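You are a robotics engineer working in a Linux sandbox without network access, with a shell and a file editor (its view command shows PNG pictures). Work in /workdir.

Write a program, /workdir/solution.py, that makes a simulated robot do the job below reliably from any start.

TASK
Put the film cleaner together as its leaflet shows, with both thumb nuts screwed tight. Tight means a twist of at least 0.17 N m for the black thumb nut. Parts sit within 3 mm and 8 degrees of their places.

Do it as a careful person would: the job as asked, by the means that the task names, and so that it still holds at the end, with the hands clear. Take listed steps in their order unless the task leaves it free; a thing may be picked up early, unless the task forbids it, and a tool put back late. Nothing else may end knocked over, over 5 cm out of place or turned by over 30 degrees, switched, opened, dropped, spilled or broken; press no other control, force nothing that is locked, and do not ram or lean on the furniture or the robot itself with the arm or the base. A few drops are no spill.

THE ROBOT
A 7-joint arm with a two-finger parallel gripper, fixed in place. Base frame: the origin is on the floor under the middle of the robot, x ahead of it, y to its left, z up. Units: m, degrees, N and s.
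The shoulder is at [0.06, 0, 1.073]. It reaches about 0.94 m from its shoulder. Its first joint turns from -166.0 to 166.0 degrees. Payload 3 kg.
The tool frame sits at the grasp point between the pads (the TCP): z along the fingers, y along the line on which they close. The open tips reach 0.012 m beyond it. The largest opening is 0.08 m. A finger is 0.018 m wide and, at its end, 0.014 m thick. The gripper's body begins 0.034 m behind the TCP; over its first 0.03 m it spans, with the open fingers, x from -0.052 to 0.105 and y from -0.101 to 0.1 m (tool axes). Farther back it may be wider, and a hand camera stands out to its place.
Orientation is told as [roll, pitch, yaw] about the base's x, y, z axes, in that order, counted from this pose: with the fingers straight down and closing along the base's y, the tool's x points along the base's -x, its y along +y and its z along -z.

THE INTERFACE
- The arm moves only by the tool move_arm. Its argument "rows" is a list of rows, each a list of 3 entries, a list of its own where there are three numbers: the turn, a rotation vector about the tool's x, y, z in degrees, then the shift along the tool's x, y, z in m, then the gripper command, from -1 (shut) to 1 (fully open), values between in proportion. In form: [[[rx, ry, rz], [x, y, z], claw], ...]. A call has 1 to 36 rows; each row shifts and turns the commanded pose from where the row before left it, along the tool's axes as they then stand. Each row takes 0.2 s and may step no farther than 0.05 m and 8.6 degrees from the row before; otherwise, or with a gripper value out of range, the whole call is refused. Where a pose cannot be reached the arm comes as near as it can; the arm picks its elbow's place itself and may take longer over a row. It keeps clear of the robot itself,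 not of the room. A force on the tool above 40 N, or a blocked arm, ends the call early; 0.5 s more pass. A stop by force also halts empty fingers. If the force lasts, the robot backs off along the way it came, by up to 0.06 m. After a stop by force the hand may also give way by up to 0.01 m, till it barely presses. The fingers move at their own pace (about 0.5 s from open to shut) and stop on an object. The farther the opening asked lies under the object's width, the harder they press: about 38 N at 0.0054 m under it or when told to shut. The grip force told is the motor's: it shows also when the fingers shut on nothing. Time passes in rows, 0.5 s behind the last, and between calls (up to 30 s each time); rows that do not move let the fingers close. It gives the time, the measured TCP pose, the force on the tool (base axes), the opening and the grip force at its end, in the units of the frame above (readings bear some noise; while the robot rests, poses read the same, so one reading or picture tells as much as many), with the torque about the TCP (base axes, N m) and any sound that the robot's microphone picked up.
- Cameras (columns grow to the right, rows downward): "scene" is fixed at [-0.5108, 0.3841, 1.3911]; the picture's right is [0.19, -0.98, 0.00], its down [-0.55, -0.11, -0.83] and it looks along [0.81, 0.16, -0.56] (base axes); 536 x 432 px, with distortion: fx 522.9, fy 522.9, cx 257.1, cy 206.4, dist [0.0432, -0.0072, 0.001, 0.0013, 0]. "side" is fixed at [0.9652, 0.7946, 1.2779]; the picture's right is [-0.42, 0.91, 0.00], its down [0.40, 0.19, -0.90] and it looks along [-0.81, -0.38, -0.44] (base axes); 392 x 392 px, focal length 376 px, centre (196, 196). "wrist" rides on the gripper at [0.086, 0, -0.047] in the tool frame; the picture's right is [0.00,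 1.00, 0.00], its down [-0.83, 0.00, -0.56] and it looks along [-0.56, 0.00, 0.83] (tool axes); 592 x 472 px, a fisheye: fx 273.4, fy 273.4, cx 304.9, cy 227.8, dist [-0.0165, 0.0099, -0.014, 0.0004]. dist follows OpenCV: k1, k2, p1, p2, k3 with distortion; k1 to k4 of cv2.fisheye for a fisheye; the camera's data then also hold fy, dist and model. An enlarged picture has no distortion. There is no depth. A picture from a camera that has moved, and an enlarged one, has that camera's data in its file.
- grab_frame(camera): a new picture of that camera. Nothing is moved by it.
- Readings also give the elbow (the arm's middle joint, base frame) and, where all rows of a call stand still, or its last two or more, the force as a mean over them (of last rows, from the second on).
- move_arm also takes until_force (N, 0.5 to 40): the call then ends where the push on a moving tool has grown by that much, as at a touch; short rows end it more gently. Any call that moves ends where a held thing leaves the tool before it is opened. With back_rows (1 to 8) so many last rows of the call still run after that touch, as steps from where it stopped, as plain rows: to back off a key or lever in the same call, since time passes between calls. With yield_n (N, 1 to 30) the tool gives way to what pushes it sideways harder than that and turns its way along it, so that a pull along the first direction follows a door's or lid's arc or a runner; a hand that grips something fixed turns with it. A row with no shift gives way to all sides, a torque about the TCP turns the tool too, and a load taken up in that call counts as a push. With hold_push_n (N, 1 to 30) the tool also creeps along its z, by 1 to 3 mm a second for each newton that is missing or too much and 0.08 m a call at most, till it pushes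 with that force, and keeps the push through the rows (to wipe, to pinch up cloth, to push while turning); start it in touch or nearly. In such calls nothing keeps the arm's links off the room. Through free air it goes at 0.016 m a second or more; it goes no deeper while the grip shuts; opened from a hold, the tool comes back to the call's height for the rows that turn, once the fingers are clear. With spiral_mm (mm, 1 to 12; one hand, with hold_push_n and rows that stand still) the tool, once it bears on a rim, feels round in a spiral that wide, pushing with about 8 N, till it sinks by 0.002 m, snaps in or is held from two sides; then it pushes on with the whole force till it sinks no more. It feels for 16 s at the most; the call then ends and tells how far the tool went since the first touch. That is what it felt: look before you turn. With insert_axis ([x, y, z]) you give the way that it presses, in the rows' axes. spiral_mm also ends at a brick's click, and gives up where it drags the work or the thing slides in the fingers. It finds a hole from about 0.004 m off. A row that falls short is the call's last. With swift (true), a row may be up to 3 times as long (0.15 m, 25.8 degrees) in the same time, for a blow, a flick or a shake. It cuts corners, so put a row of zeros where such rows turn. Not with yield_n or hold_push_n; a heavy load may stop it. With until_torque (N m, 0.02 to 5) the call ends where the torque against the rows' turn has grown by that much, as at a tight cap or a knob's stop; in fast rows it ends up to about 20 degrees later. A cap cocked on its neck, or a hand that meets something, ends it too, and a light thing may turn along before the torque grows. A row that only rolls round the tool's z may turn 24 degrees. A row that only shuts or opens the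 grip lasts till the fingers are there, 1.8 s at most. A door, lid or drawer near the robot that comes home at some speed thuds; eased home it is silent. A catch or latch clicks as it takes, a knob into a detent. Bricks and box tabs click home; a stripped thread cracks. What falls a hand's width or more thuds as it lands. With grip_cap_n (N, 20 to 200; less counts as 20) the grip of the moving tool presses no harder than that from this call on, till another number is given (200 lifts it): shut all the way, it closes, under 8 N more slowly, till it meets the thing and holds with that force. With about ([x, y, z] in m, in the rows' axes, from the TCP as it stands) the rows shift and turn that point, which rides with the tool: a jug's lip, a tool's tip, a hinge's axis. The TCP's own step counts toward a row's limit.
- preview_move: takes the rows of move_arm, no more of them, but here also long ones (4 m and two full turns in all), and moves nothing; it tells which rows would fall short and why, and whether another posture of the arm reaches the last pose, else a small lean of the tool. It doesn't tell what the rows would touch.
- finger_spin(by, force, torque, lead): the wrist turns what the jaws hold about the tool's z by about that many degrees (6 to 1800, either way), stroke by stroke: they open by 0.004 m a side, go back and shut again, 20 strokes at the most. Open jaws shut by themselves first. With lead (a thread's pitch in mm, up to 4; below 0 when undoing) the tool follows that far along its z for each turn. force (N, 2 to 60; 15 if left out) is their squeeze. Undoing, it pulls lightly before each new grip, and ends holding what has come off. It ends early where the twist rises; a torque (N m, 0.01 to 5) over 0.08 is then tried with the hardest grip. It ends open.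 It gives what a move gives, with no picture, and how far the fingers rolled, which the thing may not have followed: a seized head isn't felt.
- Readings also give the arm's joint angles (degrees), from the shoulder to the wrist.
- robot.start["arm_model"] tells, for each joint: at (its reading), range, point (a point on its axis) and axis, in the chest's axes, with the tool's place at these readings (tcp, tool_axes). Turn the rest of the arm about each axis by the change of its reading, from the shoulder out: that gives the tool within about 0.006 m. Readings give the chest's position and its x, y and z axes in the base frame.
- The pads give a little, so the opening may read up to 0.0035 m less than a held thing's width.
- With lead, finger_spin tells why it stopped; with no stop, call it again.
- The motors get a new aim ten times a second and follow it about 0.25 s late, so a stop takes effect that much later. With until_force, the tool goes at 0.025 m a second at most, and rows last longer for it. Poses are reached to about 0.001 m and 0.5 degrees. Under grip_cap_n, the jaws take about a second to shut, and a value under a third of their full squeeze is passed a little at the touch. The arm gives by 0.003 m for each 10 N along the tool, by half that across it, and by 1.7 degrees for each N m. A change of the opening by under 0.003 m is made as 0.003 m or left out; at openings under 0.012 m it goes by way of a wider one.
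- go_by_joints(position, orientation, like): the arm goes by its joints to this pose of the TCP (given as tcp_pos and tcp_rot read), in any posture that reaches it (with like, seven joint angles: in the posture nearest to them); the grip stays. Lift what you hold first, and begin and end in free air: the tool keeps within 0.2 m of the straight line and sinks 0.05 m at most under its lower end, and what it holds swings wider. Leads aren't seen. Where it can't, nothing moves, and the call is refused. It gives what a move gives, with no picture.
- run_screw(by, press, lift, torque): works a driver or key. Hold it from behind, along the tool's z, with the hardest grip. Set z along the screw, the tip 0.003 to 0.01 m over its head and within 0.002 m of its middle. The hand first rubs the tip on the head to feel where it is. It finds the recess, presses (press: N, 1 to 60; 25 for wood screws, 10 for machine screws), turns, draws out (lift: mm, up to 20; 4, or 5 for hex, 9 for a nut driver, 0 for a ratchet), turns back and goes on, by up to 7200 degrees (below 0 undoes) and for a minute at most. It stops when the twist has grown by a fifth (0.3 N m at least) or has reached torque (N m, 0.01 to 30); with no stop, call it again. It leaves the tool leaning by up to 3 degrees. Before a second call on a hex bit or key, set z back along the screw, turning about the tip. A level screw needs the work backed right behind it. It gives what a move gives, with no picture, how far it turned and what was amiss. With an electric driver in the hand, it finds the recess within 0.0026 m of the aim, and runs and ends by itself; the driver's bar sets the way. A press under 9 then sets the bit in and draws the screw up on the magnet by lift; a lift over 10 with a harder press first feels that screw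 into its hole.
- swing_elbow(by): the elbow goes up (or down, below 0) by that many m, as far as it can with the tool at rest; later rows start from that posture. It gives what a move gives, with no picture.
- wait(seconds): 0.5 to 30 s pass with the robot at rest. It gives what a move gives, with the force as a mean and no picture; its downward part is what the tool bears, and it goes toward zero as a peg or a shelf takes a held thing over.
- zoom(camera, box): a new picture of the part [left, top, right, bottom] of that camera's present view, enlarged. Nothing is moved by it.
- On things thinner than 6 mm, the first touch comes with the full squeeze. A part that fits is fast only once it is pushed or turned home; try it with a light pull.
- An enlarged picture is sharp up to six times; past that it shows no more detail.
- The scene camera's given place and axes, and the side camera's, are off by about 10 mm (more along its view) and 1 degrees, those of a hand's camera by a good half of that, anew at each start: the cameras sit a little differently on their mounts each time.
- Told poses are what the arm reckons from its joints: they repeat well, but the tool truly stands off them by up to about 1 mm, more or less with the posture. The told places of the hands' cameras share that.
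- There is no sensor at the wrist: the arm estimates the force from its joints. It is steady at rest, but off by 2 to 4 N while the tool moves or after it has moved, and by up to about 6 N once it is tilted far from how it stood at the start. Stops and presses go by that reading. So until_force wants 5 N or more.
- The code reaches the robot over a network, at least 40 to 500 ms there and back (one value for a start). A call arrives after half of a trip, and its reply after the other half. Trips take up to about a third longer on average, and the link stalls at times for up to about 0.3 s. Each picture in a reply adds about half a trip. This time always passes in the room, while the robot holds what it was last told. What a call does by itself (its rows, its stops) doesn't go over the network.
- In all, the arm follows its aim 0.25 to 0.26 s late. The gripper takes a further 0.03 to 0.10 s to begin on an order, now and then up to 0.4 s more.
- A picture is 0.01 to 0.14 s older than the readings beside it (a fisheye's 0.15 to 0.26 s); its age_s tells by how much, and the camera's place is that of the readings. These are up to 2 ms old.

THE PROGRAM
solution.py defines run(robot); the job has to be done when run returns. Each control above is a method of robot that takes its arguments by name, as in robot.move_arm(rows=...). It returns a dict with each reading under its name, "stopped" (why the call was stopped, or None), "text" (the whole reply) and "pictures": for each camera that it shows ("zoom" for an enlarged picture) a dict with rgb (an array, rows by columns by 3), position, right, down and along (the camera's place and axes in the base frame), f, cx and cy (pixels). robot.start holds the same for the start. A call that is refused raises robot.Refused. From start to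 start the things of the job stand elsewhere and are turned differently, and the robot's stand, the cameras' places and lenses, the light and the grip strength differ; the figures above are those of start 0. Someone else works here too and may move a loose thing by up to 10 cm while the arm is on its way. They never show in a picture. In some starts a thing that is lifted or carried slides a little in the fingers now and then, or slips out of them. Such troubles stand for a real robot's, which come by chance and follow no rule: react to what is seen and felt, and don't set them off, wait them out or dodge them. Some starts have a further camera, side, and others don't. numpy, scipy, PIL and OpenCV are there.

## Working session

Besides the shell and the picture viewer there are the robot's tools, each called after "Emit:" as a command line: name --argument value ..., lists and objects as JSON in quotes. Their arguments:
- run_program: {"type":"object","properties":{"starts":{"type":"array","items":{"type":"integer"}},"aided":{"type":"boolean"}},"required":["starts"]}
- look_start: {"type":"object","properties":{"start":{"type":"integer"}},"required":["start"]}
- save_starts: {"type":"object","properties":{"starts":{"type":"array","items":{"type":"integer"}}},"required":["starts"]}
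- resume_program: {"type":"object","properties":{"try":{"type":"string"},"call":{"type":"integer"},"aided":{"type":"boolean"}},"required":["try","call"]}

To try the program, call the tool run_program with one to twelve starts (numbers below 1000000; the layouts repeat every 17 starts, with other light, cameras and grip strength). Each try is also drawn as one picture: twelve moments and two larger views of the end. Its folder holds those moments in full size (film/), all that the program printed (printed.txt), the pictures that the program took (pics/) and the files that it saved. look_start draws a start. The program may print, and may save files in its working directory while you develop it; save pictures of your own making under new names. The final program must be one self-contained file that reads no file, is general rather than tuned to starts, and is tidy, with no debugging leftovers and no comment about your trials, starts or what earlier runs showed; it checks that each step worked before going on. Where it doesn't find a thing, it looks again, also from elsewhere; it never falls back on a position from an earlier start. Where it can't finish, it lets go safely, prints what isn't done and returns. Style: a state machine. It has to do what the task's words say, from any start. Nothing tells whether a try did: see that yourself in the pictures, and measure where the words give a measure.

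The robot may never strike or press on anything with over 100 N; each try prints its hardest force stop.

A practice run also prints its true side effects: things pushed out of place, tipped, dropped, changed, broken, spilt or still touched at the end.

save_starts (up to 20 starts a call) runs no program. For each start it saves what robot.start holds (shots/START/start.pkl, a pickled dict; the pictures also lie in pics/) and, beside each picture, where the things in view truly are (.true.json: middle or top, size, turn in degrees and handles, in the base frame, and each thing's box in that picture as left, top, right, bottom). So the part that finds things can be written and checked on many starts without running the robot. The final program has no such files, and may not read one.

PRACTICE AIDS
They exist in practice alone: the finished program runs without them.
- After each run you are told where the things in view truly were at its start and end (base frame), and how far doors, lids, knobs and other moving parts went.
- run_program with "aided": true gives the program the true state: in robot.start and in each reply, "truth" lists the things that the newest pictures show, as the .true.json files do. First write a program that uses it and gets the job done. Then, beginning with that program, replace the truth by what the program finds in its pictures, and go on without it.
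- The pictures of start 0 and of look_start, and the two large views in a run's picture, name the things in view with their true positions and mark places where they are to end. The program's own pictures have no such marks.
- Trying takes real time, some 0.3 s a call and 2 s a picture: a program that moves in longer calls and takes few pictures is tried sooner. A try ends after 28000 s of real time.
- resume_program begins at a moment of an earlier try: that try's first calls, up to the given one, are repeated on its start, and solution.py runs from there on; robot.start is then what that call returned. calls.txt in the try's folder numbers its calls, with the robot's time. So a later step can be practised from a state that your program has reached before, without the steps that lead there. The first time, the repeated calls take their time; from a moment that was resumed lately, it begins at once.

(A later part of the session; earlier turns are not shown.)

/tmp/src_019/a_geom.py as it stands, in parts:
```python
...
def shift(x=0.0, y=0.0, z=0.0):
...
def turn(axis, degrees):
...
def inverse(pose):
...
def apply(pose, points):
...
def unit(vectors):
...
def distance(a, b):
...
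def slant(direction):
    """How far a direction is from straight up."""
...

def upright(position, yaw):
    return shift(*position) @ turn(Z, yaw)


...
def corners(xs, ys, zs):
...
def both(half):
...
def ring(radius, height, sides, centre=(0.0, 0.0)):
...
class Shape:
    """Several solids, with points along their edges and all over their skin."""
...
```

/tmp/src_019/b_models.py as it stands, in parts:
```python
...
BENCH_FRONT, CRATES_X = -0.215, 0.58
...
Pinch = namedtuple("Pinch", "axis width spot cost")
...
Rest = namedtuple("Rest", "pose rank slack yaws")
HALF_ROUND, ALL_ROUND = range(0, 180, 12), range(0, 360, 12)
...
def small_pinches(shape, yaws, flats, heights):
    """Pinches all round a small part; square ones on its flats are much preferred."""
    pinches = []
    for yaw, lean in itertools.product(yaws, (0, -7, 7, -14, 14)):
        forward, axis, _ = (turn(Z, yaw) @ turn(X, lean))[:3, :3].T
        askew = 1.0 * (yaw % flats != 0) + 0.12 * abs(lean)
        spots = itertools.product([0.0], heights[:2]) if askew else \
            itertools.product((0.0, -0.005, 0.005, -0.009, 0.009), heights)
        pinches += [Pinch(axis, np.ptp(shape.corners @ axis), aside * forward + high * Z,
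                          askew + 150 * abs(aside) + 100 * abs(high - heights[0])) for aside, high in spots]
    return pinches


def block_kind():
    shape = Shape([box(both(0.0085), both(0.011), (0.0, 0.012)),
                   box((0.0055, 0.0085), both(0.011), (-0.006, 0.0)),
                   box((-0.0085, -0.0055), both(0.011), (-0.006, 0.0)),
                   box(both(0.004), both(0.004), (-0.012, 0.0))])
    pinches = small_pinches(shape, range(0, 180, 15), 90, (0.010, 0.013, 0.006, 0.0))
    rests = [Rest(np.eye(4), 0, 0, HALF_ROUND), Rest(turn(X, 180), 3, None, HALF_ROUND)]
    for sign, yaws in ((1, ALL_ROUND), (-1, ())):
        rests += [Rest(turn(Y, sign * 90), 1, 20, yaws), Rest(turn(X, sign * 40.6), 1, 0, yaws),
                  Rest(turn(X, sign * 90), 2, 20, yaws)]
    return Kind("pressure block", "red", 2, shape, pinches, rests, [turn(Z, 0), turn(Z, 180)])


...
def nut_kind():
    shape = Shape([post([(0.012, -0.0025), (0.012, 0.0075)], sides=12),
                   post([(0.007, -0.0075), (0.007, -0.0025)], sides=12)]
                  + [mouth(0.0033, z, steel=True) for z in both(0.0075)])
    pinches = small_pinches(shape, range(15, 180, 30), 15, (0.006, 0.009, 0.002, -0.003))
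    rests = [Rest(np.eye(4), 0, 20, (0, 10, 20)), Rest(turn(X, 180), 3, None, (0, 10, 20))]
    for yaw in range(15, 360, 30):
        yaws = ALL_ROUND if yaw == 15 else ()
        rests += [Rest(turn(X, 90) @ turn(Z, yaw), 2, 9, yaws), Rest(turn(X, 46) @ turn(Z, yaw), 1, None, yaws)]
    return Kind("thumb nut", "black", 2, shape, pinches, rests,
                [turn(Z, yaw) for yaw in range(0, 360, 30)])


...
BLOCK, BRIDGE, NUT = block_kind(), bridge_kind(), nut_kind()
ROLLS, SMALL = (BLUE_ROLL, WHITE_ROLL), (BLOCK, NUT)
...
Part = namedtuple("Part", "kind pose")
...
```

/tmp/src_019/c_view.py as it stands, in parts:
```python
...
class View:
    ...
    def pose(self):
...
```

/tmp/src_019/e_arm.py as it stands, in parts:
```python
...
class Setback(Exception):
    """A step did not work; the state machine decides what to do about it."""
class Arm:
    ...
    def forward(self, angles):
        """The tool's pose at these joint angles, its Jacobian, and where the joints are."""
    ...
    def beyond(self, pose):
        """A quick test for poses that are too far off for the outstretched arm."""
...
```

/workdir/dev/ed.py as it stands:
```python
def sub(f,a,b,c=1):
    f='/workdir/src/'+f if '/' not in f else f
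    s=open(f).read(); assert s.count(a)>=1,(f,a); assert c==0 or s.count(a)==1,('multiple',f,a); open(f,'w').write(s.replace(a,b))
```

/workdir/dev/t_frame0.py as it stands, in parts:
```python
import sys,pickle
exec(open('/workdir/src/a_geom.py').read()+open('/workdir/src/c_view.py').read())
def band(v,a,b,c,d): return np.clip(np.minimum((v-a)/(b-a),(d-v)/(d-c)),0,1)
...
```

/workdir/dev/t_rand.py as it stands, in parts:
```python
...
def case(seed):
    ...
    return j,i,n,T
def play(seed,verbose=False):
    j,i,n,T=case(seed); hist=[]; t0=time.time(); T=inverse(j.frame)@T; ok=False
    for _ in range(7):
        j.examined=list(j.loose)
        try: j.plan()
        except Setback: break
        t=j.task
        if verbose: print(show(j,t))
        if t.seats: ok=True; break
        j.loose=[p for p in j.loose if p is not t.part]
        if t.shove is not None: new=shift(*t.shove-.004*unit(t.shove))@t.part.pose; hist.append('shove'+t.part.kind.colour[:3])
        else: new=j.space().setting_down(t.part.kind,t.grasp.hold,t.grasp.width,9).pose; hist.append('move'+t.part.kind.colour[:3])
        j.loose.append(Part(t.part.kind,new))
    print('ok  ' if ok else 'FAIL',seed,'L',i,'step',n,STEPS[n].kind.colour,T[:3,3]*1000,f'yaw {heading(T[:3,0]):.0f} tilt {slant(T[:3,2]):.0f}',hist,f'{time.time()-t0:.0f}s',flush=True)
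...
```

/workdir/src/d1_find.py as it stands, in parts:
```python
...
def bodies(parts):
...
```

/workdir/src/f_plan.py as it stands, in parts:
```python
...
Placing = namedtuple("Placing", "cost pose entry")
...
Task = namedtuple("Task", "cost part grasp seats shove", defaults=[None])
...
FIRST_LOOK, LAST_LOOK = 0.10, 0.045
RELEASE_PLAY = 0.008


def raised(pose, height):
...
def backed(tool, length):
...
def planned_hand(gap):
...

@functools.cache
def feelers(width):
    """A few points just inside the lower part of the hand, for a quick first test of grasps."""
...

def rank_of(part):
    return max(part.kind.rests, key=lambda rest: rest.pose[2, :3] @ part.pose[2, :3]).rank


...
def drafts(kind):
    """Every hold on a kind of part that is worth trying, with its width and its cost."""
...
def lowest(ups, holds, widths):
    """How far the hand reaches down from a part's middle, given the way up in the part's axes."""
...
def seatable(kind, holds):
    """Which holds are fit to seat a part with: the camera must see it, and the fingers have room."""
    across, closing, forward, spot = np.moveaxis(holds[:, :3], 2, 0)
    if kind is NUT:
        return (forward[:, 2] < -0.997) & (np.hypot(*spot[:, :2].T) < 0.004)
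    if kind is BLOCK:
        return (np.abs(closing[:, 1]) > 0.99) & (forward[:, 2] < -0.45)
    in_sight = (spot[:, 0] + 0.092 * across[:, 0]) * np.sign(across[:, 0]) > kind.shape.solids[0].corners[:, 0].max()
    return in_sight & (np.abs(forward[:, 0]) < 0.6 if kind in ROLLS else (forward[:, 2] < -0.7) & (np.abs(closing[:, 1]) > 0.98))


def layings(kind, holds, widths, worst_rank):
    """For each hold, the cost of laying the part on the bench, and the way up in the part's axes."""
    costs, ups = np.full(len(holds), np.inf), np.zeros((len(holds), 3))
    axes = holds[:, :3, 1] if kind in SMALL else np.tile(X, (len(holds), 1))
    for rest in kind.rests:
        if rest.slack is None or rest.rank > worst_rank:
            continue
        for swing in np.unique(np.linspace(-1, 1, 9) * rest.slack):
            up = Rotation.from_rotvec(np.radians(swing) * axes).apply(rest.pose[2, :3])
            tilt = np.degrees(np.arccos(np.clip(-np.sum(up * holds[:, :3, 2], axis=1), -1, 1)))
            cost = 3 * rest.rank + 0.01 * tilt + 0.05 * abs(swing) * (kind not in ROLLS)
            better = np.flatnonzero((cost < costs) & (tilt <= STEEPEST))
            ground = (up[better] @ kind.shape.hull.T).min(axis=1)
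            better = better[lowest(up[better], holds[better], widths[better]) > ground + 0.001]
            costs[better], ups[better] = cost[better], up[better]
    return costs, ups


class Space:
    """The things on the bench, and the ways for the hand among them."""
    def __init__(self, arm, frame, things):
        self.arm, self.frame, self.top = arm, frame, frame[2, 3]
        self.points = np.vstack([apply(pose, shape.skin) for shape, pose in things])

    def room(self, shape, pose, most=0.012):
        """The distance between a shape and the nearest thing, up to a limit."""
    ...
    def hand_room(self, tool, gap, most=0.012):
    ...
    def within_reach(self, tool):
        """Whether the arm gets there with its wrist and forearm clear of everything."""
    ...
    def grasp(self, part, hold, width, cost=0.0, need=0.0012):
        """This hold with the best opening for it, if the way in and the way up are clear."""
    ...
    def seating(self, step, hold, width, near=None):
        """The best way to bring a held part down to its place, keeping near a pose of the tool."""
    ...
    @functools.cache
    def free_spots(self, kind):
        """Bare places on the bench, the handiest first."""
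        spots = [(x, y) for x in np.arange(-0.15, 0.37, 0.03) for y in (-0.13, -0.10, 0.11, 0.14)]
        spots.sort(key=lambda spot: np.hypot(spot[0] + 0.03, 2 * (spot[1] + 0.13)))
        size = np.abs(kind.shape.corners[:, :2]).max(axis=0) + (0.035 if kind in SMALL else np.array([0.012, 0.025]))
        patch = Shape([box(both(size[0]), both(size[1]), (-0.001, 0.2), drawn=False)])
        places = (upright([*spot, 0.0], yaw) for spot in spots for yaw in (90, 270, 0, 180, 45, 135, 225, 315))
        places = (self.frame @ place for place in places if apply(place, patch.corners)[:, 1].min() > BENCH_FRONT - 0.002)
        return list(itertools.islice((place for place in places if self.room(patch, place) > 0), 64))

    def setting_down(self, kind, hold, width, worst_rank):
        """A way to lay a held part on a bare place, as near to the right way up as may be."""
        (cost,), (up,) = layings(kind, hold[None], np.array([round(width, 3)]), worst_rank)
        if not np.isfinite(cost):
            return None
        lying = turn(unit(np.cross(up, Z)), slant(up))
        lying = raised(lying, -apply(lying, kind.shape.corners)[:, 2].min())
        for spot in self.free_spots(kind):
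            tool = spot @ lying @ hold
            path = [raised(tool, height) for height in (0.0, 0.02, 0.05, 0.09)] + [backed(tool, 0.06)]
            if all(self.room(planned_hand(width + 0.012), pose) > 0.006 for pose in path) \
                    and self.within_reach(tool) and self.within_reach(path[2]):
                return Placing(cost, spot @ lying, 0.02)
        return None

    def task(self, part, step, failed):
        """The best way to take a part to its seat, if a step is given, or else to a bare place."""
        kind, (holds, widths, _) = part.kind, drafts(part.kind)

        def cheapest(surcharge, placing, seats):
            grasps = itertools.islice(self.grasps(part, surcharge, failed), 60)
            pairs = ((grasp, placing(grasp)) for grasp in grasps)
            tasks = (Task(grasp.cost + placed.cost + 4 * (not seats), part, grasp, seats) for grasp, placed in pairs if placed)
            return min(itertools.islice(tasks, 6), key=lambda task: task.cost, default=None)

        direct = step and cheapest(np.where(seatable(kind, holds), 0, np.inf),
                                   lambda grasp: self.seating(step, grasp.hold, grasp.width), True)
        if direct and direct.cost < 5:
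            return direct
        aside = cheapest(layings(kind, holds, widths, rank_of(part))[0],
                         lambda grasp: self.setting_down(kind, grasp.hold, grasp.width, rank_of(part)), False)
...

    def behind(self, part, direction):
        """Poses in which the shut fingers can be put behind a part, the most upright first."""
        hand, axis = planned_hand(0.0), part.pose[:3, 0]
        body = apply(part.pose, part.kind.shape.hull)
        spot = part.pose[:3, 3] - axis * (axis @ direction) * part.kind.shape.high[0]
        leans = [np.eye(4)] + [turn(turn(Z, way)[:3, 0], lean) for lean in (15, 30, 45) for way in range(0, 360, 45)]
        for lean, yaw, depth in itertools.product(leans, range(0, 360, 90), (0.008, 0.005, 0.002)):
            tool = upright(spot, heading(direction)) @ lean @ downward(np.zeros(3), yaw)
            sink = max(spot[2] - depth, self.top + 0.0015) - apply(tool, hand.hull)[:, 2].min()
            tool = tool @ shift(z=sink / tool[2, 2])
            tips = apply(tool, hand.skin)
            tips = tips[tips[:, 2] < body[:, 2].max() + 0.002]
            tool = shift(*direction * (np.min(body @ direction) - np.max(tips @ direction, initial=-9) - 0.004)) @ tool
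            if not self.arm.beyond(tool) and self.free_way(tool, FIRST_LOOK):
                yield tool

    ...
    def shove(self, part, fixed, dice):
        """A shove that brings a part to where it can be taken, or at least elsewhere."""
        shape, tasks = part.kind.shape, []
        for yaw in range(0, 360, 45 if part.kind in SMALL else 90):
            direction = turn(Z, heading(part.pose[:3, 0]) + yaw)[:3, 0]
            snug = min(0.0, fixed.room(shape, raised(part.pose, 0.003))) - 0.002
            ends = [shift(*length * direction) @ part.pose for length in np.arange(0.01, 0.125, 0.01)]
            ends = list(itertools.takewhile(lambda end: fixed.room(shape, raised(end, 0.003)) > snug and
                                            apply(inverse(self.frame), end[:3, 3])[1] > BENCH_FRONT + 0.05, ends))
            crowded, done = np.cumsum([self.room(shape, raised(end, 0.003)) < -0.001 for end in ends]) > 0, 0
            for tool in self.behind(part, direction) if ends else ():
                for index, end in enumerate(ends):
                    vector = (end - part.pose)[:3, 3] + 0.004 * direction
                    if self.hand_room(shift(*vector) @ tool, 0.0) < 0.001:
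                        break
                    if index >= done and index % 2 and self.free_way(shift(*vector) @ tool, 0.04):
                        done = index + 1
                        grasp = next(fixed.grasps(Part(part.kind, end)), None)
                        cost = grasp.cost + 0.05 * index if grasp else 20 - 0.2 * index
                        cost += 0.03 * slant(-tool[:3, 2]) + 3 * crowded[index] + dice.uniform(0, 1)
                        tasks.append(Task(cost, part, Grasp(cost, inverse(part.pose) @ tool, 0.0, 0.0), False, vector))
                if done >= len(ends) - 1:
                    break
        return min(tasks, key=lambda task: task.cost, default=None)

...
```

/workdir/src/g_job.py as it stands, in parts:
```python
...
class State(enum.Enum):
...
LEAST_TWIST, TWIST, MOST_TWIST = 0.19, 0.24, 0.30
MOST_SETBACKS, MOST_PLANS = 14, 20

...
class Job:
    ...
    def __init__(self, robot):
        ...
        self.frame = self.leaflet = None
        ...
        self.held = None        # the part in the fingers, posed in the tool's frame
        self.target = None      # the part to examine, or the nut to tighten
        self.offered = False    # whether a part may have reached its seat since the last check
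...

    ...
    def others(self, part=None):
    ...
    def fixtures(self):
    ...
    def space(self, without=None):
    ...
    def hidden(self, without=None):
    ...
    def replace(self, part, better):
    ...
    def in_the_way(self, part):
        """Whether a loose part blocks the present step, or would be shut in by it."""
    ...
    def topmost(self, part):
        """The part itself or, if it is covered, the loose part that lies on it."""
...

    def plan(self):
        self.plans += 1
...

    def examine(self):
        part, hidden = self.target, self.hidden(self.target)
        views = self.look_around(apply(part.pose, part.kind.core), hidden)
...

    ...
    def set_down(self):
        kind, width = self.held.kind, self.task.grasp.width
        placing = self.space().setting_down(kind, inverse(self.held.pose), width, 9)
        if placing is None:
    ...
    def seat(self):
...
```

```bash
cd /workdir; cat > /tmp/e.py <<'EOF'
exec(open('/workdir/dev/ed.py').read())
sub('b_models.py','(0.006, 0.009, 0.002, -0.003))','(0.006, 0.009, 0.002, -0.003, -0.006))')
sub('b_models.py','(0.010, 0.013, 0.006, 0.0))','(0.010, 0.013, 0.006, 0.002, -0.002))')
sub('b_models.py','turn(Z, yaw), 2, 9, yaws)','turn(Z, yaw), 2, 18, yaws)')
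sub('/workdir/dev/t_rand.py',"        j.loose.append(Part(t.part.kind,new))","        new=drop(Part(t.part.kind,new)); j.loose.append(Part(t.part.kind,new))\n        if verbose: print('   ->',rank_of(Part(t.part.kind,new)),apply(inverse(j.frame),new[:3,3])*1000,new[2,:3]*100,(inverse(j.frame)@new)[:3,2]*100)")
sub('/workdir/dev/t_rand.py',"def play(","""def drop(p):
    if p.kind not in SMALL: return p.pose
    up=max((r.pose[2,:3] for r in p.kind.rests),key=lambda u:u@p.pose[2,:3]); w=p.pose[:3,:3]@up
    T=shift(*p.pose[:3,3])@turn(unit(np.cross(w,Z)),slant(w))@shift(*-p.pose[:3,3])@p.pose
    return raised(T,.74-apply(T,p.kind.shape.corners)[:,2].min()) if p.pose[2,3]<.756 else T
def play(""")
EOF
python /tmp/e.py; export OMP_NUM_THREADS=1 OPENBLAS_NUM_THREADS=1; (timeout 550 python dev/t_rand.py 0 4 6 > /tmp/o1 2>&1 & timeout 550 python dev/t_rand.py 52 73 31 > /tmp/o2 2>&1; wait); cat /tmp/o1 /tmp/o2 | sed 's/  */ /g'
```

```text
red [-155. -125. 12.] seats=False cost 10.4 hold [ 1. 0. -4.] tool [-154. -125. 16.] z[-40. -7. -91.] cam 10
 -> 1 [ -30. -130. 9.] [100. -0. -0.] [-71. 71. -0.]
red [ -30. -130. 9.] seats=False cost 7.8 hold [ 8. 0. 10.] tool [ -37. -123. 16.] z[ 0. -0. -100.] cam -45
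 -> 1 [ -30. -130. 9.] [100. 0. 0.] [ -0. -100. 0.]
red [ -30. -130. 9.] seats=False cost 7.8 hold [ 8. 0. 10.] tool [ -30. -140. 16.] z[ -0. -0. -100.] cam -90
 -> 1 [ -30. -130. 9.] [100. 0. 0.] [ -0. -100. 0.]
red [ -30. -130. 9.] seats=False cost 7.8 hold [ 8. 0. 10.] tool [ -30. -140. 16.] z[ -0. -0. -100.] cam -90
 -> 1 [ -30. -130. 9.] [100. 0. 0.] [ -0. -100. 0.]
red [ -30. -130. 9.] seats=False cost 7.8 hold [ 8. 0. 10.] tool [ -30. -140. 16.] z[ -0. -0. -100.] cam -90
 -> 1 [ -30. -130. 9.] [100. 0. 0.] [ -0. -100. 0.]
red [ -30. -130. 9.] seats=False cost 7.8 hold [ 8. 0. 10.] tool [ -30. -140. 16.] z[ -0. -0. -100.] cam -90
 -> 1 [ -30. -130. 9.] [100. 0. 0.] [ -0. -100. 0.]
red [ -30. -130. 9.] seats=False cost 7.8 hold [ 8. 0. 10.] tool [ -30. -140. 16.] z[ -0. -0. -100.] cam -90
 -> 1 [ -30. -130. 9.] [100. 0. 0.] [ -0. -100. 0.]
FAIL 0 L 14 step 5 red [-155. -125. 12.] yaw 10 tilt 180 ['movered', 'movered', 'movered', 'movered', 'movered', 'movered', 'movered'] 5s
black [ 191. -105. 8.] seats=False cost 13.2 hold [-1. -1. -8.] tool [ 192. -104. 16.] z[-20. -41. -89.] cam 64
 -> 2 [ -60. -130. 12.] [-71. -71. -0.] [100. -0. -0.]
black [ -60. -130. 12.] seats=False cost 6.7 hold [-5. -5. 7.] tool [ -53. -130. 19.] z[-54. -0. -84.] cam -0
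 -> 0 [ -60. -130. 8.] [ -0. -0. 100.] [ 0. 0. 100.]
black [ -60. -130. 8.] seats=True cost 0.0 hold [0. 0. 9.] tool [ -60. -130. 16.] z[ -0. -0. -100.] cam -30
ok 4 L 11 step 8 black [ 191. -105. 8.] yaw -71 tilt 180 ['movebla', 'movebla'] 4s
black [190. -85. 7.] seats=False cost 4.9 hold [ 0. 0. 12.] tool [190. -85. 19.] z[ 0. 0. -100.] cam 13
 -> 0 [ -30. -130. 8.] [ 0. 0. 100.] [ 0. 0. 100.]
black [ -30. -130. 8.] seats=False cost 4.0 hold [0. 0. 9.] tool [ -30. -130. 16.] z[ 0. 0. -100.] cam -75
 -> 0 [ -30. -130. 8.] [ 0. 0. 100.] [ 0. 0. 100.]
black [ -30. -130. 8.] seats=False cost 4.0 hold [0. 0. 9.] tool [ -30. -130. 16.] z[ 0. 0. -100.] cam -75
 -> 0 [ -30. -130. 8.] [ 0. 0. 100.] [ 0. 0. 100.]
black [ -30. -130. 8.] seats=False cost 4.0 hold [0. 0. 9.] tool [ -30. -130. 16.] z[ 0. 0. -100.] cam -75
 -> 0 [ -30. -130. 8.] [ 0. 0. 100.] [ 0. 0. 100.]
black [ -30. -130. 8.] seats=False cost 4.0 hold [0. 0. 9.] tool [ -30. -130. 16.] z[ 0. 0. -100.] cam -75
 -> 0 [ -30. -130. 8.] [ 0. 0. 100.] [ 0. 0. 100.]
black [ -30. -130. 8.] seats=False cost 4.0 hold [0. 0. 9.] tool [ -30. -130. 16.] z[ 0. 0. -100.] cam -75
 -> 0 [ -30. -130. 8.] [ 0. 0. 100.] [ 0. 0. 100.]
black [ -30. -130. 8.] seats=False cost 4.0 hold [0. 0. 9.] tool [ -30. -130. 16.] z[ 0. 0. -100.] cam -75
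 -> 0 [ -30. -130. 8.] [ 0. 0. 100.] [ 0. 0. 100.]
FAIL 6 L 7 step 4 red [ 82. -92. 11.] yaw -54 tilt 90 ['movebla', 'movebla', 'movebla', 'movebla', 'movebla', 'movebla', 'movebla'] 23s
red [ 22. -128. 8.] seats=False cost 8.1 hold [-8. 0. 10.] tool [ 32. -128. 16.] z[ 5. 0. -100.] cam -178
 -> 1 [ -30. -130. 9.] [-100. 0. 0.] [ 0. 100. 0.]
red [ -30. -130. 9.] seats=False cost 7.8 hold [-8. 0. 10.] tool [ -30. -120. 16.] z[ 0. 0. -100.] cam -90
 -> 1 [ -30. -130. 9.] [-100. 0. 0.] [ 0. 100. 0.]
red [ -30. -130. 9.] seats=False cost 7.8 hold [-8. 0. 10.] tool [ -30. -120. 16.] z[ 0. 0. -100.] cam -90
 -> 1 [ -30. -130. 9.] [-100. 0. 0.] [ 0. 100. 0.]
red [ -30. -130. 9.] seats=False cost 7.8 hold [-8. 0. 10.] tool [ -30. -120. 16.] z[ 0. 0. -100.] cam -90
 -> 1 [ -30. -130. 9.] [-100. 0. 0.] [ 0. 100. 0.]
red [ -30. -130. 9.] seats=False cost 7.8 hold [-8. 0. 10.] tool [ -30. -120. 16.] z[ 0. 0. -100.] cam -90
 -> 1 [ -30. -130. 9.] [-100. 0. 0.] [ 0. 100. 0.]
red [ -30. -130. 9.] seats=False cost 7.8 hold [-8. 0. 10.] tool [ -30. -120. 16.] z[ 0. 0. -100.] cam -90
 -> 1 [ -30. -130. 9.] [-100. 0. 0.] [ 0. 100. 0.]
red [ -30. -130. 9.] seats=False cost 7.8 hold [-8. 0. 10.] tool [ -30. -120. 16.] z[ 0. 0. -100.] cam -90
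 -> 1 [ -30. -130. 9.] [-100. 0. 0.] [ 0. 100. 0.]
FAIL 52 L 16 step 5 red [ 22. -128. 8.] yaw 2 tilt 90 ['movered', 'movered', 'movered', 'movered', 'movered', 'movered', 'movered'] 5s
red [-71. 175. 8.] seats=False cost 10.9 hold [12. 0. -2.] tool [-69. 174. 20.] z[ -6. 8. -99.] cam -52
 -> 1 [ -30. -130. 9.] [100. 0. 0.] [ 0. 100. 0.]
red [ -30. -130. 9.] seats=False cost 7.8 hold [ 8. 0. 10.] tool [ -30. -120. 16.] z[ 0. 0. -100.] cam -90
 -> 1 [ -30. -130. 9.] [100. 0. 0.] [ -0. -100. 0.]
red [ -30. -130. 9.] seats=False cost 7.8 hold [ 8. 0. 10.] tool [ -30. -140. 16.] z[ -0. -0. -100.] cam -90
 -> 1 [ -30. -130. 9.] [100. 0. 0.] [ -0. -100. 0.]
red [ -30. -130. 9.] seats=False cost 7.8 hold [ 8. 0. 10.] tool [ -30. -140. 16.] z[ -0. -0. -100.] cam -90
 -> 1 [ -30. -130. 9.] [100. 0. 0.] [ -0. -100. 0.]
red [ -30. -130. 9.] seats=False cost 7.8 hold [ 8. 0. 10.] tool [ -30. -140. 16.] z[ -0. -0. -100.] cam -90
 -> 1 [ -30. -130. 9.] [100. 0. 0.] [ -0. -100. 0.]
red [ -30. -130. 9.] seats=False cost 7.8 hold [ 8. 0. 10.] tool [ -30. -140. 16.] z[ -0. -0. -100.] cam -90
 -> 1 [ -30. -130. 9.] [100. 0. 0.] [ -0. -100. 0.]
red [ -30. -130. 9.] seats=False cost 7.8 hold [ 8. 0. 10.] tool [ -30. -140. 16.] z[ -0. -0. -100.] cam -90
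 -> 1 [ -30. -130. 9.] [100. 0. 0.] [ -0. -100. 0.]
FAIL 73 L 14 step 4 red [-71. 175. 8.] yaw -52 tilt 90 ['movered', 'movered', 'movered', 'movered', 'movered', 'movered', 'movered'] 7s
black [379. 240. 12.] seats=False cost 19.7 hold [ 25. 34. -26.] tool [353. 223. 51.] z[ 67. 23. -71.] cam -36 SHOVE [111. -55. 0.]
 -> 2 [487. 187. 12.] [26. 97. 0.] [44. 90. 0.]
black [487. 187. 12.] seats=False cost 19.4 hold [-27. 53. -47.] tool [502. 127. 55.] z[ 31. 63. -71.] cam 154 SHOVE [-111. 55. 0.]
 -> 2 [379. 240. 12.] [26. 97. 0.] [44. 90. 0.]
black [379. 240. 12.] seats=False cost 19.5 hold [ 25. 34. -26.] tool [353. 223. 51.] z[ 67. 23. -71.] cam -36 SHOVE [111. -55. 0.]
 -> 2 [487. 187. 12.] [26. 97. 0.] [44. 90. 0.]
black [487. 187. 12.] seats=False cost 19.4 hold [-27. 53. -47.] tool [502. 127. 55.] z[ 31. 63. -71.] cam 154 SHOVE [-111. 55. 0.]
 -> 2 [379. 240. 12.] [26. 97. 0.] [44. 90. 0.]
black [379. 240. 12.] seats=False cost 19.6 hold [ 25. 34. -26.] tool [353. 223. 51.] z[ 67. 23. -71.] cam -36 SHOVE [111. -55. 0.]
 -> 2 [487. 187. 12.] [26. 97. 0.] [44. 90. 0.]
black [487. 187. 12.] seats=False cost 19.6 hold [-27. 53. -47.] tool [502. 127. 55.] z[ 31. 63. -71.] cam 154 SHOVE [-111. 55. 0.]
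 -> 2 [379. 240. 12.] [26. 97. 0.] [44. 90. 0.]
black [379. 240. 12.] seats=False cost 20.0 hold [ 25. 34. -26.] tool [353. 223. 51.] z[ 67. 23. -71.] cam -36 SHOVE [ 93. -46. 0.]
 -> 2 [469. 195. 12.] [26. 97. 0.] [44. 90. 0.]
FAIL 31 L 8 step 8 black [379. 240. 12.] yaw 154 tilt 90 ['shovebla', 'shovebla', 'shovebla', 'shovebla', 'shovebla', 'shovebla', 'shovebla'] 33s
```

```bash
cd /workdir; export OMP_NUM_THREADS=1 OPENBLAS_NUM_THREADS=1; python - <<'EOF' | sed 's/  */ /g'
import sys; sys.argv=['x']
exec(open('/workdir/dev/t_rand.py').read())
j,i,n,T=case(52); p=j.loose[-1]; sp=j.space(p); k=p.kind
holds,widths,costs=drafts(k)
c,ups=layings(k,holds,widths,0); print('rank0 holds',np.isfinite(c).sum())
up=p.pose[2,:3]; tilts=np.degrees(np.arccos(np.clip(-holds[:,:3,2]@up,-1,1)))
low=lowest(np.tile(up,(len(holds),1)),holds,widths)+p.pose[2,3]-.74
for name,m in (('lay',np.isfinite(c)),('seat',seatable(k,holds))):
    ok=m&(tilts<=60)&(low>.001); print(name,ok.sum())
    for idx in np.flatnonzero(ok)[np.argsort(-tilts[ok])][:12]:
        g=sp.grasp(p,holds[idx],widths[idx])
        print(holds[idx][:3,3]*1000,holds[idx][:3,0]*100,round(tilts[idx]),round(low[idx]*1000,1),round(costs[idx],1),g is not None, (sp.seating(j.step,holds[idx],widths[idx]) if name=='seat' else sp.setting_down(k,holds[idx],widths[idx],0)) is not None)
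EOF
```

```text
rank0 holds 9672
lay 3
[-11. 0. 15.] [-78. 0. -63.] 51 3.0 2.0 False True
[-7. 0. 14.] [54. 0. 84.] 33 1.7 1.3 False True
[-11. 0. 14.] [54. 0. 84.] 33 5.7 2.0 False True
seat 115
[-11. 0. 12.] [-78. 0. -63.] 51 3.0 1.6 False True
[-11. 0. 0.] [-78. 0. -63.] 51 3.0 2.8 False False
[-11. 0. 8.] [-78. 0. -63.] 51 3.0 2.0 False True
[-11. 0. 15.] [-78. 0. -63.] 51 3.0 2.0 False True
[-11. 0. 4.] [-78. 0. -63.] 51 3.0 2.4 False False
[-7. 0. 12.] [-74. 0. -67.] 48 2.6 1.0 False True
[-7. 0. 8.] [-74. 0. -67.] 48 2.6 1.4 False False
[-7. 0. 15.] [-74. 0. -67.] 48 2.6 1.3 False True
[-11. 0. 15.] [-74. 0. -67.] 48 6.6 2.0 False True
[-11. 0. 8.] [-74. 0. -67.] 48 6.6 2.0 False True
[-11. 0. 0.] [-74. 0. -67.] 48 6.6 2.8 False False
[-11. 0. 4.] [-74. 0. -67.] 48 6.6 2.4 False False
```

```bash
cd /workdir; cat > /tmp/e.py <<'EOF'
exec(open('/workdir/dev/ed.py').read())
s=open('src/f_plan.py').read()
a=s.index("    @functools.cache\n    def free_spots"); b=s.index("    def behind(")
s=s[:a]+'''    def free_spots(self, kind):
        """Bare places on the bench, the handiest first."""
        if kind not in self.spots:
            step = 0.06 if kind in SMALL else 0.03
            spots = [(x, y) for x in np.arange(-0.15, 0.37, step) for y in (-0.13, -0.10, 0.11, 0.14)[::round(step / 0.03)]]
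            spots.sort(key=lambda spot: np.hypot(spot[0] - HANDY[0], 2 * (spot[1] - HANDY[1])))
            size = np.abs(kind.shape.corners[:, :2]).max(axis=0) + (0.03 if kind in SMALL else np.array([0.012, 0.025]))
            patch = Shape([box(both(size[0]), both(size[1]), (-0.001, 0.2), drawn=False)])
            places = [upright([*spot, 0.0], yaw) for spot in spots for yaw in (90, 270, 0, 180, 45, 135, 225, 315)]
            places = [self.frame @ place for place in places if apply(place, patch.corners)[:, 1].min() > BENCH_FRONT - 0.002]
            self.spots[kind] = [place for place in places if self.room(patch, place) > 0]
        return self.spots[kind]

    def settings_down(self, kind, hold, width, worst_rank):
        """Ways to lay a held part on a bare place, as near to the right way up as may be."""
        (cost,), (up,) = layings(kind, hold[None], np.array([round(width, 3)]), worst_rank)
        if not np.isfinite(cost):
            return
        lying = turn(unit(np.cross(up, Z)), slant(up))
        lying = raised(lying, -apply(lying, kind.shape.corners)[:, 2].min())
        for spot in self.free_spots(kind):
            tool = spot @ lying @ hold
            path = [raised(tool, height) for height in (0.0, 0.02, 0.05, 0.09)] + [backed(tool, 0.06)]
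            if not self.arm.beyond(tool) and all(self.room(planned_hand(width + 0.012), pose) > 0.006 for pose in path) \\
                    and self.within_reach(tool) and self.within_reach(path[2]):
                yield Placing(cost, spot @ lying, 0.02)

    def task(self, part, step, failed, worst_rank):
        """The best way to take a part to its seat, if a step is given, or else to a bare place."""
        kind, (holds, widths, _) = part.kind, drafts(part.kind)

        def cheapest(surcharge, placing, seats):
            grasps = itertools.islice(self.grasps(part, surcharge, failed), 40)
            pairs = ((grasp, placing(grasp)) for grasp in grasps)
            tasks = (Task(grasp.cost + placed.cost + 4 * (not seats), part, grasp, seats) for grasp, placed in pairs if placed)
            return min(itertools.islice(tasks, 6), key=lambda task: task.cost, default=None)

        direct = step and cheapest(np.where(seatable(kind, holds), 0, np.inf),
                                   lambda grasp: self.seating(step, grasp.hold, grasp.width), True)
        if direct and direct.cost < 5:
            return direct
        aside = cheapest(layings(kind, holds, widths, worst_rank)[0],
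                         lambda grasp: next(self.settings_down(kind, grasp.hold, grasp.width, worst_rank), None), False)
        return min(filter(None, (direct, aside)), key=lambda task: task.cost, default=None)

    def staging(self, kind, hold, width, step):
        """Where to lay a held part; if a step is given, so that the next grasp brings it nearer to its seat."""
        placings = list(itertools.islice(self.settings_down(kind, hold, width, 9), 40 if step else 1))
        for placing in placings if step else ():
            part = at_rest(Part(kind, placing.pose), self.top)
            if self.task(part, step, (), rank_of(part) - 1):
                return placing
        return placings[0] if placings else None

'''+s[b:]
s=s.replace('''        self.arm, self.frame, self.top = arm, frame, frame[2, 3]
''','''        self.arm, self.frame, self.top, self.spots = arm, frame, frame[2, 3], {}
''')
s=s.replace('''def rank_of(part):
    return max(part.kind.rests, key=lambda rest: rest.pose[2, :3] @ part.pose[2, :3]).rank
''','''def rest_of(part):
    return max(part.kind.rests, key=lambda rest: rest.pose[2, :3] @ part.pose[2, :3])


def rank_of(part):
    return rest_of(part).rank


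def at_rest(part, top):
    """A part as it will lie when it has been let go on the bench."""
    if part.kind in ROLLS:
        return part
    up = part.pose[:3, :3] @ rest_of(part).pose[2, :3]
    pose = turn(unit(np.cross(up, Z)), slant(up)) @ part.pose
    pose[:3, 3] = *part.pose[:2, 3], top - np.min(part.kind.shape.corners @ pose[2, :3])
    return Part(part.kind, pose)
''')
s=s.replace("RELEASE_PLAY = 0.008\n","RELEASE_PLAY = 0.008\nHANDY = np.array([-0.03, -0.13, 0.0])\n")
s=s.replace("cost = grasp.cost + 0.05 * index if grasp else 20 - 0.2 * index","cost = grasp.cost + 0.05 * index if grasp else 20 + 30 * distance(end, self.frame @ shift(*HANDY))")
s=s.replace("(np.abs(closing[:, 1]) > 0.99) & (forward[:, 2] < -0.45)","(np.abs(closing[:, 1]) > 0.99) & (forward[:, 2] < -0.45) & (spot[:, 2] > 0.009)")
open('src/f_plan.py','w').write(s)
sub('b_models.py','''for aside, high in spots]
    return pinches
''','''for aside, high in spots]
    return pinches + [Pinch(Z, shape.high[2] - shape.low[2], spot, 2.0) for spot in ring(0.004, 0.0, 4)]
''')
sub('b_models.py','Rest(np.eye(4), 0, 0, HALF_ROUND), Rest(turn(X, 180), 3','Rest(np.eye(4), 0, 3, HALF_ROUND), Rest(turn(X, 180), 3')
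s=open('src/g_job.py').read()
a=s.index("    def plan(self):"); b=s.index("    def examine(")
s=s[:a]+'''    def taking(self, part, seats=False):
        """A task that takes a part away. A block or nut first needs a closer look, a task with no grasp."""
        if part.kind in SMALL and not any(part is other for other in self.examined):
            return Task(2.0, part, None, False)
        step = self.step if seats and part.kind is self.step.kind else None
        return self.space(part).task(part, step, self.failed, rank_of(part))

    def making_room(self, part):
        """A task that moves a part's neighbours, if only they keep the hand from it, or else shoves the part."""
        fixed = self.fixtures() + bodies(self.seated)
        bare = Space(self.arm, self.frame, fixed)
        task = bare.task(part, None, self.failed, rank_of(part))
        for other in self.others(part)[len(self.seated):] if task else ():
            if not Space(self.arm, self.frame, fixed + bodies([other])).grasp(part, task.grasp.hold, task.grasp.width):
                clearing = self.taking(self.topmost(other))
                if clearing:
                    return clearing
        return self.space(part).shove(part, bare, self.dice)

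    def plan(self):
        self.plans += 1
        if self.plans > MOST_PLANS:
            return State.GIVE_UP
        wanted = [part for part in self.loose if part.kind is self.step.kind]
        for part in wanted:
            if part.kind is NUT and distance(part.pose, self.frame @ self.step.pose) < 0.009:
                self.target = part
                return State.TIGHTEN
        blockers = [part for part in self.loose if self.in_the_way(part)]
        for choices, seats in ((blockers, len(blockers) == 1), (wanted, True)):
            parts = [self.topmost(part) for part in choices]
            tasks = [self.taking(part, seats and (choices is wanted or part is blockers[0])) for part in parts]
            if not any(tasks):
                tasks = [self.making_room(part) for part in parts]
            if any(tasks):
                self.task = min(filter(None, tasks), key=lambda task: task.cost)
                return State.APPROACH if self.task.grasp else State.EXAMINE
        raise Setback(f"there is no way to take the {self.step.kind.name}")

'''+s[b:]
s=s.replace("part, hidden = self.target, self.hidden(self.target)","part, hidden = self.task.part, self.hidden(self.task.part)")
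s=s.replace("# the part to examine, or the nut to tighten","# the nut to tighten").replace("MOST_PLANS = 14, 20","MOST_PLANS = 14, 40")
s=s.replace("placing = self.space().setting_down(kind, inverse(self.held.pose), width, 9)","placing = self.space().staging(kind, inverse(self.held.pose), width, self.step if kind is self.step.kind else None)")
open('src/g_job.py','w').write(s)
s=open('dev/t_rand.py').read()
s=s.replace("j.space().setting_down(t.part.kind,t.grasp.hold,t.grasp.width,9)","j.space().staging(t.part.kind,t.grasp.hold,t.grasp.width,j.step if t.part.kind is j.step.kind else None)")
open('dev/t_rand.py','w').write(s)
EOF
python /tmp/e.py; export OMP_NUM_THREADS=1 OPENBLAS_NUM_THREADS=1; (timeout 550 python dev/t_rand.py 0 6 14 21 135 146 > /tmp/o1 2>&1 & timeout 550 python dev/t_rand.py 52 73 31 160 163 > /tmp/o2 2>&1; wait); cat /tmp/o1 /tmp/o2 | sed 's/  */ /g' | grep -v '^ ->'
```

```text
red [-155. -125. 12.] seats=False cost 10.4 hold [ 1. 0. -4.] tool [-154. -125. 16.] z[-40. -7. -91.] cam 10
red [ -90. -130. 9.] seats=True cost 3.1 hold [ 7. 0. 11.] tool [ -79. -130. 16.] z[-54. 0. -84.] cam -0
ok 0 L 14 step 5 red [-155. -125. 12.] yaw 10 tilt 180 ['movered'] 2s
yellow [118. -51. 4.] seats=False cost 6.0 hold [-70. 0. 9.] tool [ 112. -121. 13.] z[ 0. 0. -100.] cam -95
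red [ 82. -92. 11.] seats=False cost 11.1 hold [ 1. -6. 0.] tool [ 82. -93. 17.] z[-27. 37. -89.] cam -54
red [ 330. -130. 9.] seats=True cost 2.5 hold [ 7. 0. 11.] tool [ 327. -141. 16.] z[ 14. 53. -84.] cam -105
ok 6 L 7 step 4 red [ 82. -92. 11.] yaw -54 tilt 90 ['moveyel', 'movered'] 4s
black [ 90. 137. 8.] seats=False cost 1.4 hold [-19. 16. -13.] tool [ 90. 112. 20.] z[-26. -2. -97.] cam -85 SHOVE [-2. 24. 0.]
black [ 88. 157. 8.] seats=False cost 1.1 hold [-26. -17. -5.] tool [ 59. 148. 13.] z[ 0. -0. -100.] cam -85 SHOVE [44. 4. 0.]
black [128. 160. 8.] seats=False cost 15.2 hold [ 3. 10. -8.] tool [138. 156. 16.] z[-45. 21. -87.] cam -25
black [ -90. -130. 12.] seats=False cost 6.2 hold [1. 2. 7.] tool [ -83. -132. 14.] z[-35. 9. -93.] cam -15
black [ -30. -130. 8.] seats=True cost 0.0 hold [0. 0. 9.] tool [ -30. -130. 16.] z[ 0. -0. -100.] cam -45
ok 14 L 2 step 7 black [ 90. 137. 8.] yaw 50 tilt 180 ['shovebla', 'shovebla', 'movebla', 'movebla'] 37s
black [318. 143. 8.] seats=False cost 13.1 hold [ 1. 1. -8.] tool [319. 142. 16.] z[-34. 43. -84.] cam -51
black [ -90. -130. 12.] seats=False cost 6.8 hold [2. 2. 7.] tool [ -83. -130. 14.] z[-36. -0. -93.] cam -0
black [ -30. -130. 8.] seats=True cost 0.0 hold [0. 0. 9.] tool [ -30. -130. 16.] z[ 0. -0. -100.] cam -45
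ok 21 L 4 step 7 black [318. 143. 8.] yaw -6 tilt 180 ['movebla', 'movebla'] 5s
red [163. 176. 12.] seats=False cost 1.3 hold [ 28. -22. -3.] tool [199. 180. 15.] z[ -0. -0. -100.] cam -78 SHOVE [-82. -18. 0.]
red [ 85. 159. 12.] seats=False cost 0.9 hold [ 28. -22. -3.] tool [121. 162. 15.] z[ -0. -0. -100.] cam -78 SHOVE [-23. -5. 0.]
red [ 66. 155. 12.] seats=False cost 1.0 hold [-22. -16. -3.] tool [ 56. 180. 15.] z[ 0. 0. -100.] cam -78 SHOVE [ 5. -23. 0.]
red [ 70. 135. 12.] seats=False cost 1.4 hold [31. -1. -5.] tool [ 97. 119. 17.] z[-14. -22. -97.] cam 57 SHOVE [-20. 13. 0.]
red [ 53. 146. 12.] seats=False cost 1.0 hold [ 22. -16. -9.] tool [ 80. 148. 21.] z[ -0. -0. -100.] cam 12 SHOVE [-43. -9. 0.]
red [ 14. 137. 12.] seats=False cost 0.9 hold [ 22. -16. -3.] tool [ 41. 139. 15.] z[ -0. -0. -100.] cam 12 SHOVE [-23. -5. 0.]
red [ -6. 133. 12.] seats=False cost 0.9 hold [-22. 16. -3.] tool [-33. 132. 15.] z[ 0. 0. -100.] cam -168 SHOVE [23. 5. 0.]
FAIL 135 L 7 step 4 red [163. 176. 12.] yaw -33 tilt 180 ['shovered', 'shovered', 'shovered', 'shovered', 'shovered', 'shovered', 'shovered'] 89s
black [-13. -25. 18.] seats=False cost 25.2 hold [-14. 8. -30.] tool [-18. -40. 48.] z[-46. 54. -71.] cam -104 SHOVE [-24. 2. 0.]
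FAIL 146 L 15 step 7 black [-13. -25. 18.] yaw 40 tilt 180 ['shovebla'] 21s
red [ 22. -128. 8.] seats=False cost 8.1 hold [-8. 0. 10.] tool [ 32. -128. 16.] z[ 5. 0. -100.] cam -178
red [ -30. -130. 9.] seats=True cost 3.1 hold [-7. 0. 11.] tool [ -19. -130. 16.] z[-54. 0. -84.] cam -0
ok 52 L 16 step 5 red [ 22. -128. 8.] yaw 2 tilt 90 ['movered'] 2s
red [-71. 175. 8.] seats=False cost 10.9 hold [12. 0. -2.] tool [-69. 174. 20.] z[ -6. 8. -99.] cam -52
red [ -30. -130. 9.] seats=False cost 7.4 hold [ 7. 0. 15.] tool [ -45. -130. 15.] z[ 74. 0. -67.] cam 0
red [ -30. -130. 12.] seats=True cost 0.1 hold [ 0. 0. 13.] tool [ -30. -130. 25.] z[ 0. -0. -100.] cam -45
ok 73 L 14 step 4 red [-71. 175. 8.] yaw -52 tilt 90 ['movered', 'movered'] 7s
black [379. 240. 12.] seats=False cost 37.4 hold [-40. 45. -26.] tool [413. 194. 45.] z[ 67. 23. -71.] cam -36 SHOVE [-57. 28. 0.]
black [325. 266. 12.] seats=False cost 37.9 hold [ 13. 41. -52.] tool [300. 220. 55.] z[-23. 67. -71.] cam -161 SHOVE [23. 8. 0.]
black [344. 273. 12.] seats=False cost 37.8 hold [-29. 48. -42.] tool [362. 217. 50.] z[ 31. 63. -71.] cam -26 SHOVE [-22. 11. 0.]
black [326. 281. 12.] seats=False cost 38.7 hold [ 13. 41. -52.] tool [301. 236. 55.] z[-23. 67. -71.] cam -161 SHOVE [23. 8. 0.]
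black [345. 288. 12.] seats=False cost 38.3 hold [-28. 50. -44.] tool [362. 231. 52.] z[ 31. 63. -71.] cam -26 SHOVE [-22. 11. 0.]
FAIL 31 L 8 step 8 black [379. 240. 12.] yaw 154 tilt 90 ['shovebla', 'shovebla', 'shovebla', 'shovebla', 'shovebla'] 20s
red [ 90. 166. 8.] seats=False cost 9.0 hold [ 7. -0. 0.] tool [ 90. 166. 15.] z[ -0. 0. -100.] cam -78
red [ -30. -130. 9.] seats=False cost 7.4 hold [ 7. 0. 15.] tool [ -45. -130. 15.] z[ 74. -0. -67.] cam -0
red [ -30. -130. 12.] seats=True cost 0.1 hold [ 0. 0. 13.] tool [ -30. -130. 25.] z[ 0. -0. -100.] cam -45
ok 160 L 0 step 4 red [ 90. 166. 8.] yaw 12 tilt 90 ['movered', 'movered'] 6s
black [ 40. 117. 8.] seats=False cost 13.1 hold [-0. 1. -8.] tool [ 41. 118. 16.] z[-48. -25. -84.] cam 28
black [-150. -130. 12.] seats=False cost 8.8 hold [-3. 11. 10.] tool [-159. -125. 23.] z[ 47. -27. -84.] cam -30
black [ -30. -130. 8.] seats=True cost 0.0 hold [0. 0. 9.] tool [ -30. -130. 16.] z[ 0. -0. -100.] cam -60
ok 163 L 7 step 7 black [ 40. 117. 8.] yaw 133 tilt 180 ['movebla', 'movebla'] 6s
```

```bash
cd /workdir; cat > /tmp/e.py <<'EOF'
exec(open('/workdir/dev/ed.py').read())
sub('b_models.py','3, None,','3, 0,',0)
sub('b_models.py','1, None, yaws','1, 0, yaws')
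sub('f_plan.py','if rest.slack is None or rest.rank','if rest.rank')
EOF
python /tmp/e.py; export OMP_NUM_THREADS=1 OPENBLAS_NUM_THREADS=1; (timeout 550 python dev/t_rand.py 14 135 146 | sed 's/  */ /g' | grep -v '^ ->' > /tmp/o1 &  python - <<'EOF' | sed 's/  */ /g'
import sys; sys.argv=['x']
exec(open('/workdir/dev/t_rand.py').read())
j,i,n,T=case(31); p=j.loose[-1]; sp=j.space(p); k=p.kind; a=j.arm
print(apply(inverse(j.frame),a.shoulder)*1000,apply(inverse(j.frame),j.leaflet[:3,3])*1000)
holds,widths,costs=drafts(k)
for d in (0,.03,.06):
  P=j.frame@shift(d*.9,-d*.44)@inverse(j.frame)@p.pose
  up=P[2,:3]; tilts=np.degrees(np.arccos(np.clip(-holds[:,:3,2]@up,-1,1)))
  low=lowest(np.tile(up,(len(holds),1)),holds,widths)+P[2,3]-.74
  ok=np.flatnonzero((tilts<=60)&(low>.001)); ok=[x for x in ok if not a.beyond(P@holds[x])]; print(d,np.hypot(*(P[:2,3]-a.shoulder[:2])),len(ok))
  ok=[x for x in ok if sp.hand_room(P@holds[x],widths[x]+.005)>.0012]; print(len(ok))
  print([(round(tilts[x]),sp.within_reach(P@holds[x]),sp.within_reach(backed(P@holds[x],.1)),sp.within_reach(raised(P@holds[x],.04))) for x in ok[::len(ok)//8+1]])
EOF
wait); cat /tmp/o1
```

```text
[-157. -466. 333.] [ 97. 215. 0.]
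0 0.8861013230025179 46
0
[]
0.03 0.8924088450420316 19
16
[(51, False, False, False), (48, False, False, False), (45, False, False, False), (54, False, False, False), (45, False, False, False), (54, False, False, False)]
0.06 0.8996766190091263 0
0
[]
black [ 90. 137. 8.] seats=False cost 1.4 hold [-19. 16. -13.] tool [ 90. 112. 20.] z[-26. -2. -97.] cam -85 SHOVE [-2. 24. 0.]
black [ 88. 157. 8.] seats=False cost 1.1 hold [-26. -17. -5.] tool [ 59. 148. 13.] z[ 0. -0. -100.] cam -85 SHOVE [44. 4. 0.]
black [128. 160. 8.] seats=False cost 15.2 hold [ 3. 10. -8.] tool [138. 156. 16.] z[-45. 21. -87.] cam -25
black [ -30. -130. 12.] seats=False cost 7.4 hold [1. 3. 6.] tool [ -36. -128. 14.] z[ 0. -0. -100.] cam 165
black [ -30. -130. 10.] seats=False cost 4.8 hold [0. 2. 8.] tool [ -34. -129. 17.] z[ 2. -0. -100.] cam 165
black [ -30. -130. 8.] seats=True cost 0.0 hold [0. 0. 9.] tool [ -30. -130. 16.] z[ 0. 0. -100.] cam -45
ok 14 L 2 step 7 black [ 90. 137. 8.] yaw 50 tilt 180 ['shovebla', 'shovebla', 'movebla', 'movebla', 'movebla'] 74s
red [163. 176. 12.] seats=False cost 1.3 hold [ 28. -22. -3.] tool [199. 180. 15.] z[ -0. -0. -100.] cam -78 SHOVE [-82. -18. 0.]
red [ 85. 159. 12.] seats=False cost 0.9 hold [ 28. -22. -3.] tool [121. 162. 15.] z[ -0. -0. -100.] cam -78 SHOVE [-23. -5. 0.]
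red [ 66. 155. 12.] seats=False cost 1.0 hold [-22. -16. -3.] tool [ 56. 180. 15.] z[ 0. 0. -100.] cam -78 SHOVE [ 5. -23. 0.]
red [ 70. 135. 12.] seats=False cost 1.4 hold [31. -1. -5.] tool [ 97. 119. 17.] z[-14. -22. -97.] cam 57 SHOVE [-20. 13. 0.]
red [ 53. 146. 12.] seats=False cost 1.0 hold [ 22. -16. -9.] tool [ 80. 148. 21.] z[ -0. -0. -100.] cam 12 SHOVE [-43. -9. 0.]
red [ 14. 137. 12.] seats=False cost 0.9 hold [ 22. -16. -3.] tool [ 41. 139. 15.] z[ -0. -0. -100.] cam 12 SHOVE [-23. -5. 0.]
red [ -6. 133. 12.] seats=False cost 0.9 hold [-22. 16. -3.] tool [-33. 132. 15.] z[ 0. 0. -100.] cam -168 SHOVE [23. 5. 0.]
FAIL 135 L 7 step 4 red [163. 176. 12.] yaw -33 tilt 180 ['shovered', 'shovered', 'shovered', 'shovered', 'shovered', 'shovered', 'shovered'] 155s
black [-13. -25. 18.] seats=False cost 25.2 hold [-14. 8. -30.] tool [-18. -40. 48.] z[-46. 54. -71.] cam -104 SHOVE [-24. 2. 0.]
FAIL 146 L 15 step 7 black [-13. -25. 18.] yaw 40 tilt 180 ['shovebla'] 20s
```

```bash
cd /workdir; cat > /tmp/e.py <<'EOF'
exec(open('/workdir/dev/ed.py').read())
sub('a_geom.py','''def upright(position, yaw):''','''def righting(up):
    """The shortest turn that makes a direction point straight up."""
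    return turn(unit(np.cross(up + 1e-6 * X, Z)), slant(up))


def upright(position, yaw):''')
sub('f_plan.py','''    up = part.pose[:3, :3] @ rest_of(part).pose[2, :3]
    pose = turn(unit(np.cross(up, Z)), slant(up)) @ part.pose
''','''    pose = righting(part.pose[:3, :3] @ rest_of(part).pose[2, :3]) @ part.pose
''')
sub('f_plan.py','''        lying = turn(unit(np.cross(up, Z)), slant(up))
        lying = raised(lying, -apply(lying, kind.shape.corners)[:, 2].min())
''','''        lying = raised(righting(up), -np.min(kind.shape.corners @ up))
''')
EOF
python /tmp/e.py; export OMP_NUM_THREADS=1 OPENBLAS_NUM_THREADS=1; nohup python dev/t_rand.py 0:200 > /tmp/o1 2>&1 &
cd /workdir; export OMP_NUM_THREADS=1 OPENBLAS_NUM_THREADS=1; timeout 570 python dev/t_rand.py 200:400 > /tmp/o2 2>&1; cat /tmp/o1 /tmp/o2 | wc -l;  cat /tmp/o1 /tmp/o2 | grep -v '^ok' ; cat /tmp/o1 /tmp/o2 | grep '^ok' | grep -o '\[[^0-9]*\] ' | sort | uniq -c | sort -rn
```

```text
349
FAIL 31 L 8 step 8 black [379. 240.  12.] yaw 154 tilt 90 ['shovebla', 'shovebla', 'shovebla', 'shovebla', 'shovebla'] 18s
FAIL 85 L 11 step 0 white [-141.  173.   13.] yaw -11 tilt 0 ['shovewhi', 'shovewhi', 'shovewhi', 'shovewhi'] 8s
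FAIL 92 L 7 step 5 red [-40. -27.  19.] yaw -6 tilt 90 [] 4s
FAIL 146 L 15 step 7 black [-13. -25.  18.] yaw 40 tilt 180 ['shovebla'] 19s
FAIL 221 L 5 step 4 red [-133.   71.    8.] yaw 15 tilt 90 ['shovered', 'shovered', 'shovered'] 27s
FAIL 288 L 3 step 6 yellow [-64.  68.   4.] yaw -159 tilt 0 ['shoveyel'] 4s
FAIL 330 L 8 step 8 black [386. 241.   8.] yaw 109 tilt 180 ['shovebla', 'shovebla', 'shovebla', 'shovebla', 'shovebla', 'shovebla'] 25s
    184 [] 
     42 ['movered'] 
     34 ['movebla'] 
     17 ['movered', 'movered'] 
     17 ['movebla', 'movebla', 'movebla'] 
     10 ['movebla', 'movebla'] 
      9 ['shovebla', 'movebla'] 
      5 ['movebla', 'movebla', 'movebla', 'movebla'] 
      4 ['shoveyel'] 
      4 ['moveyel'] 
      4 ['movewhi'] 
      2 ['movered', 'movered', 'movered'] 
      2 ['moveblu'] 
      1 ['shoveyel', 'moveyel'] 
      1 ['shovewhi'] 
      1 ['shovered', 'movered'] 
      1 ['shovered', 'movered', 'movered'] 
      1 ['shoveblu'] 
      1 ['shovebla', 'movebla', 'movebla', 'movebla', 'movebla'] 
      1 ['moveyel', 'movered'] 
      1 ['movered', 'movered', 'movered', 'movered'] 
```

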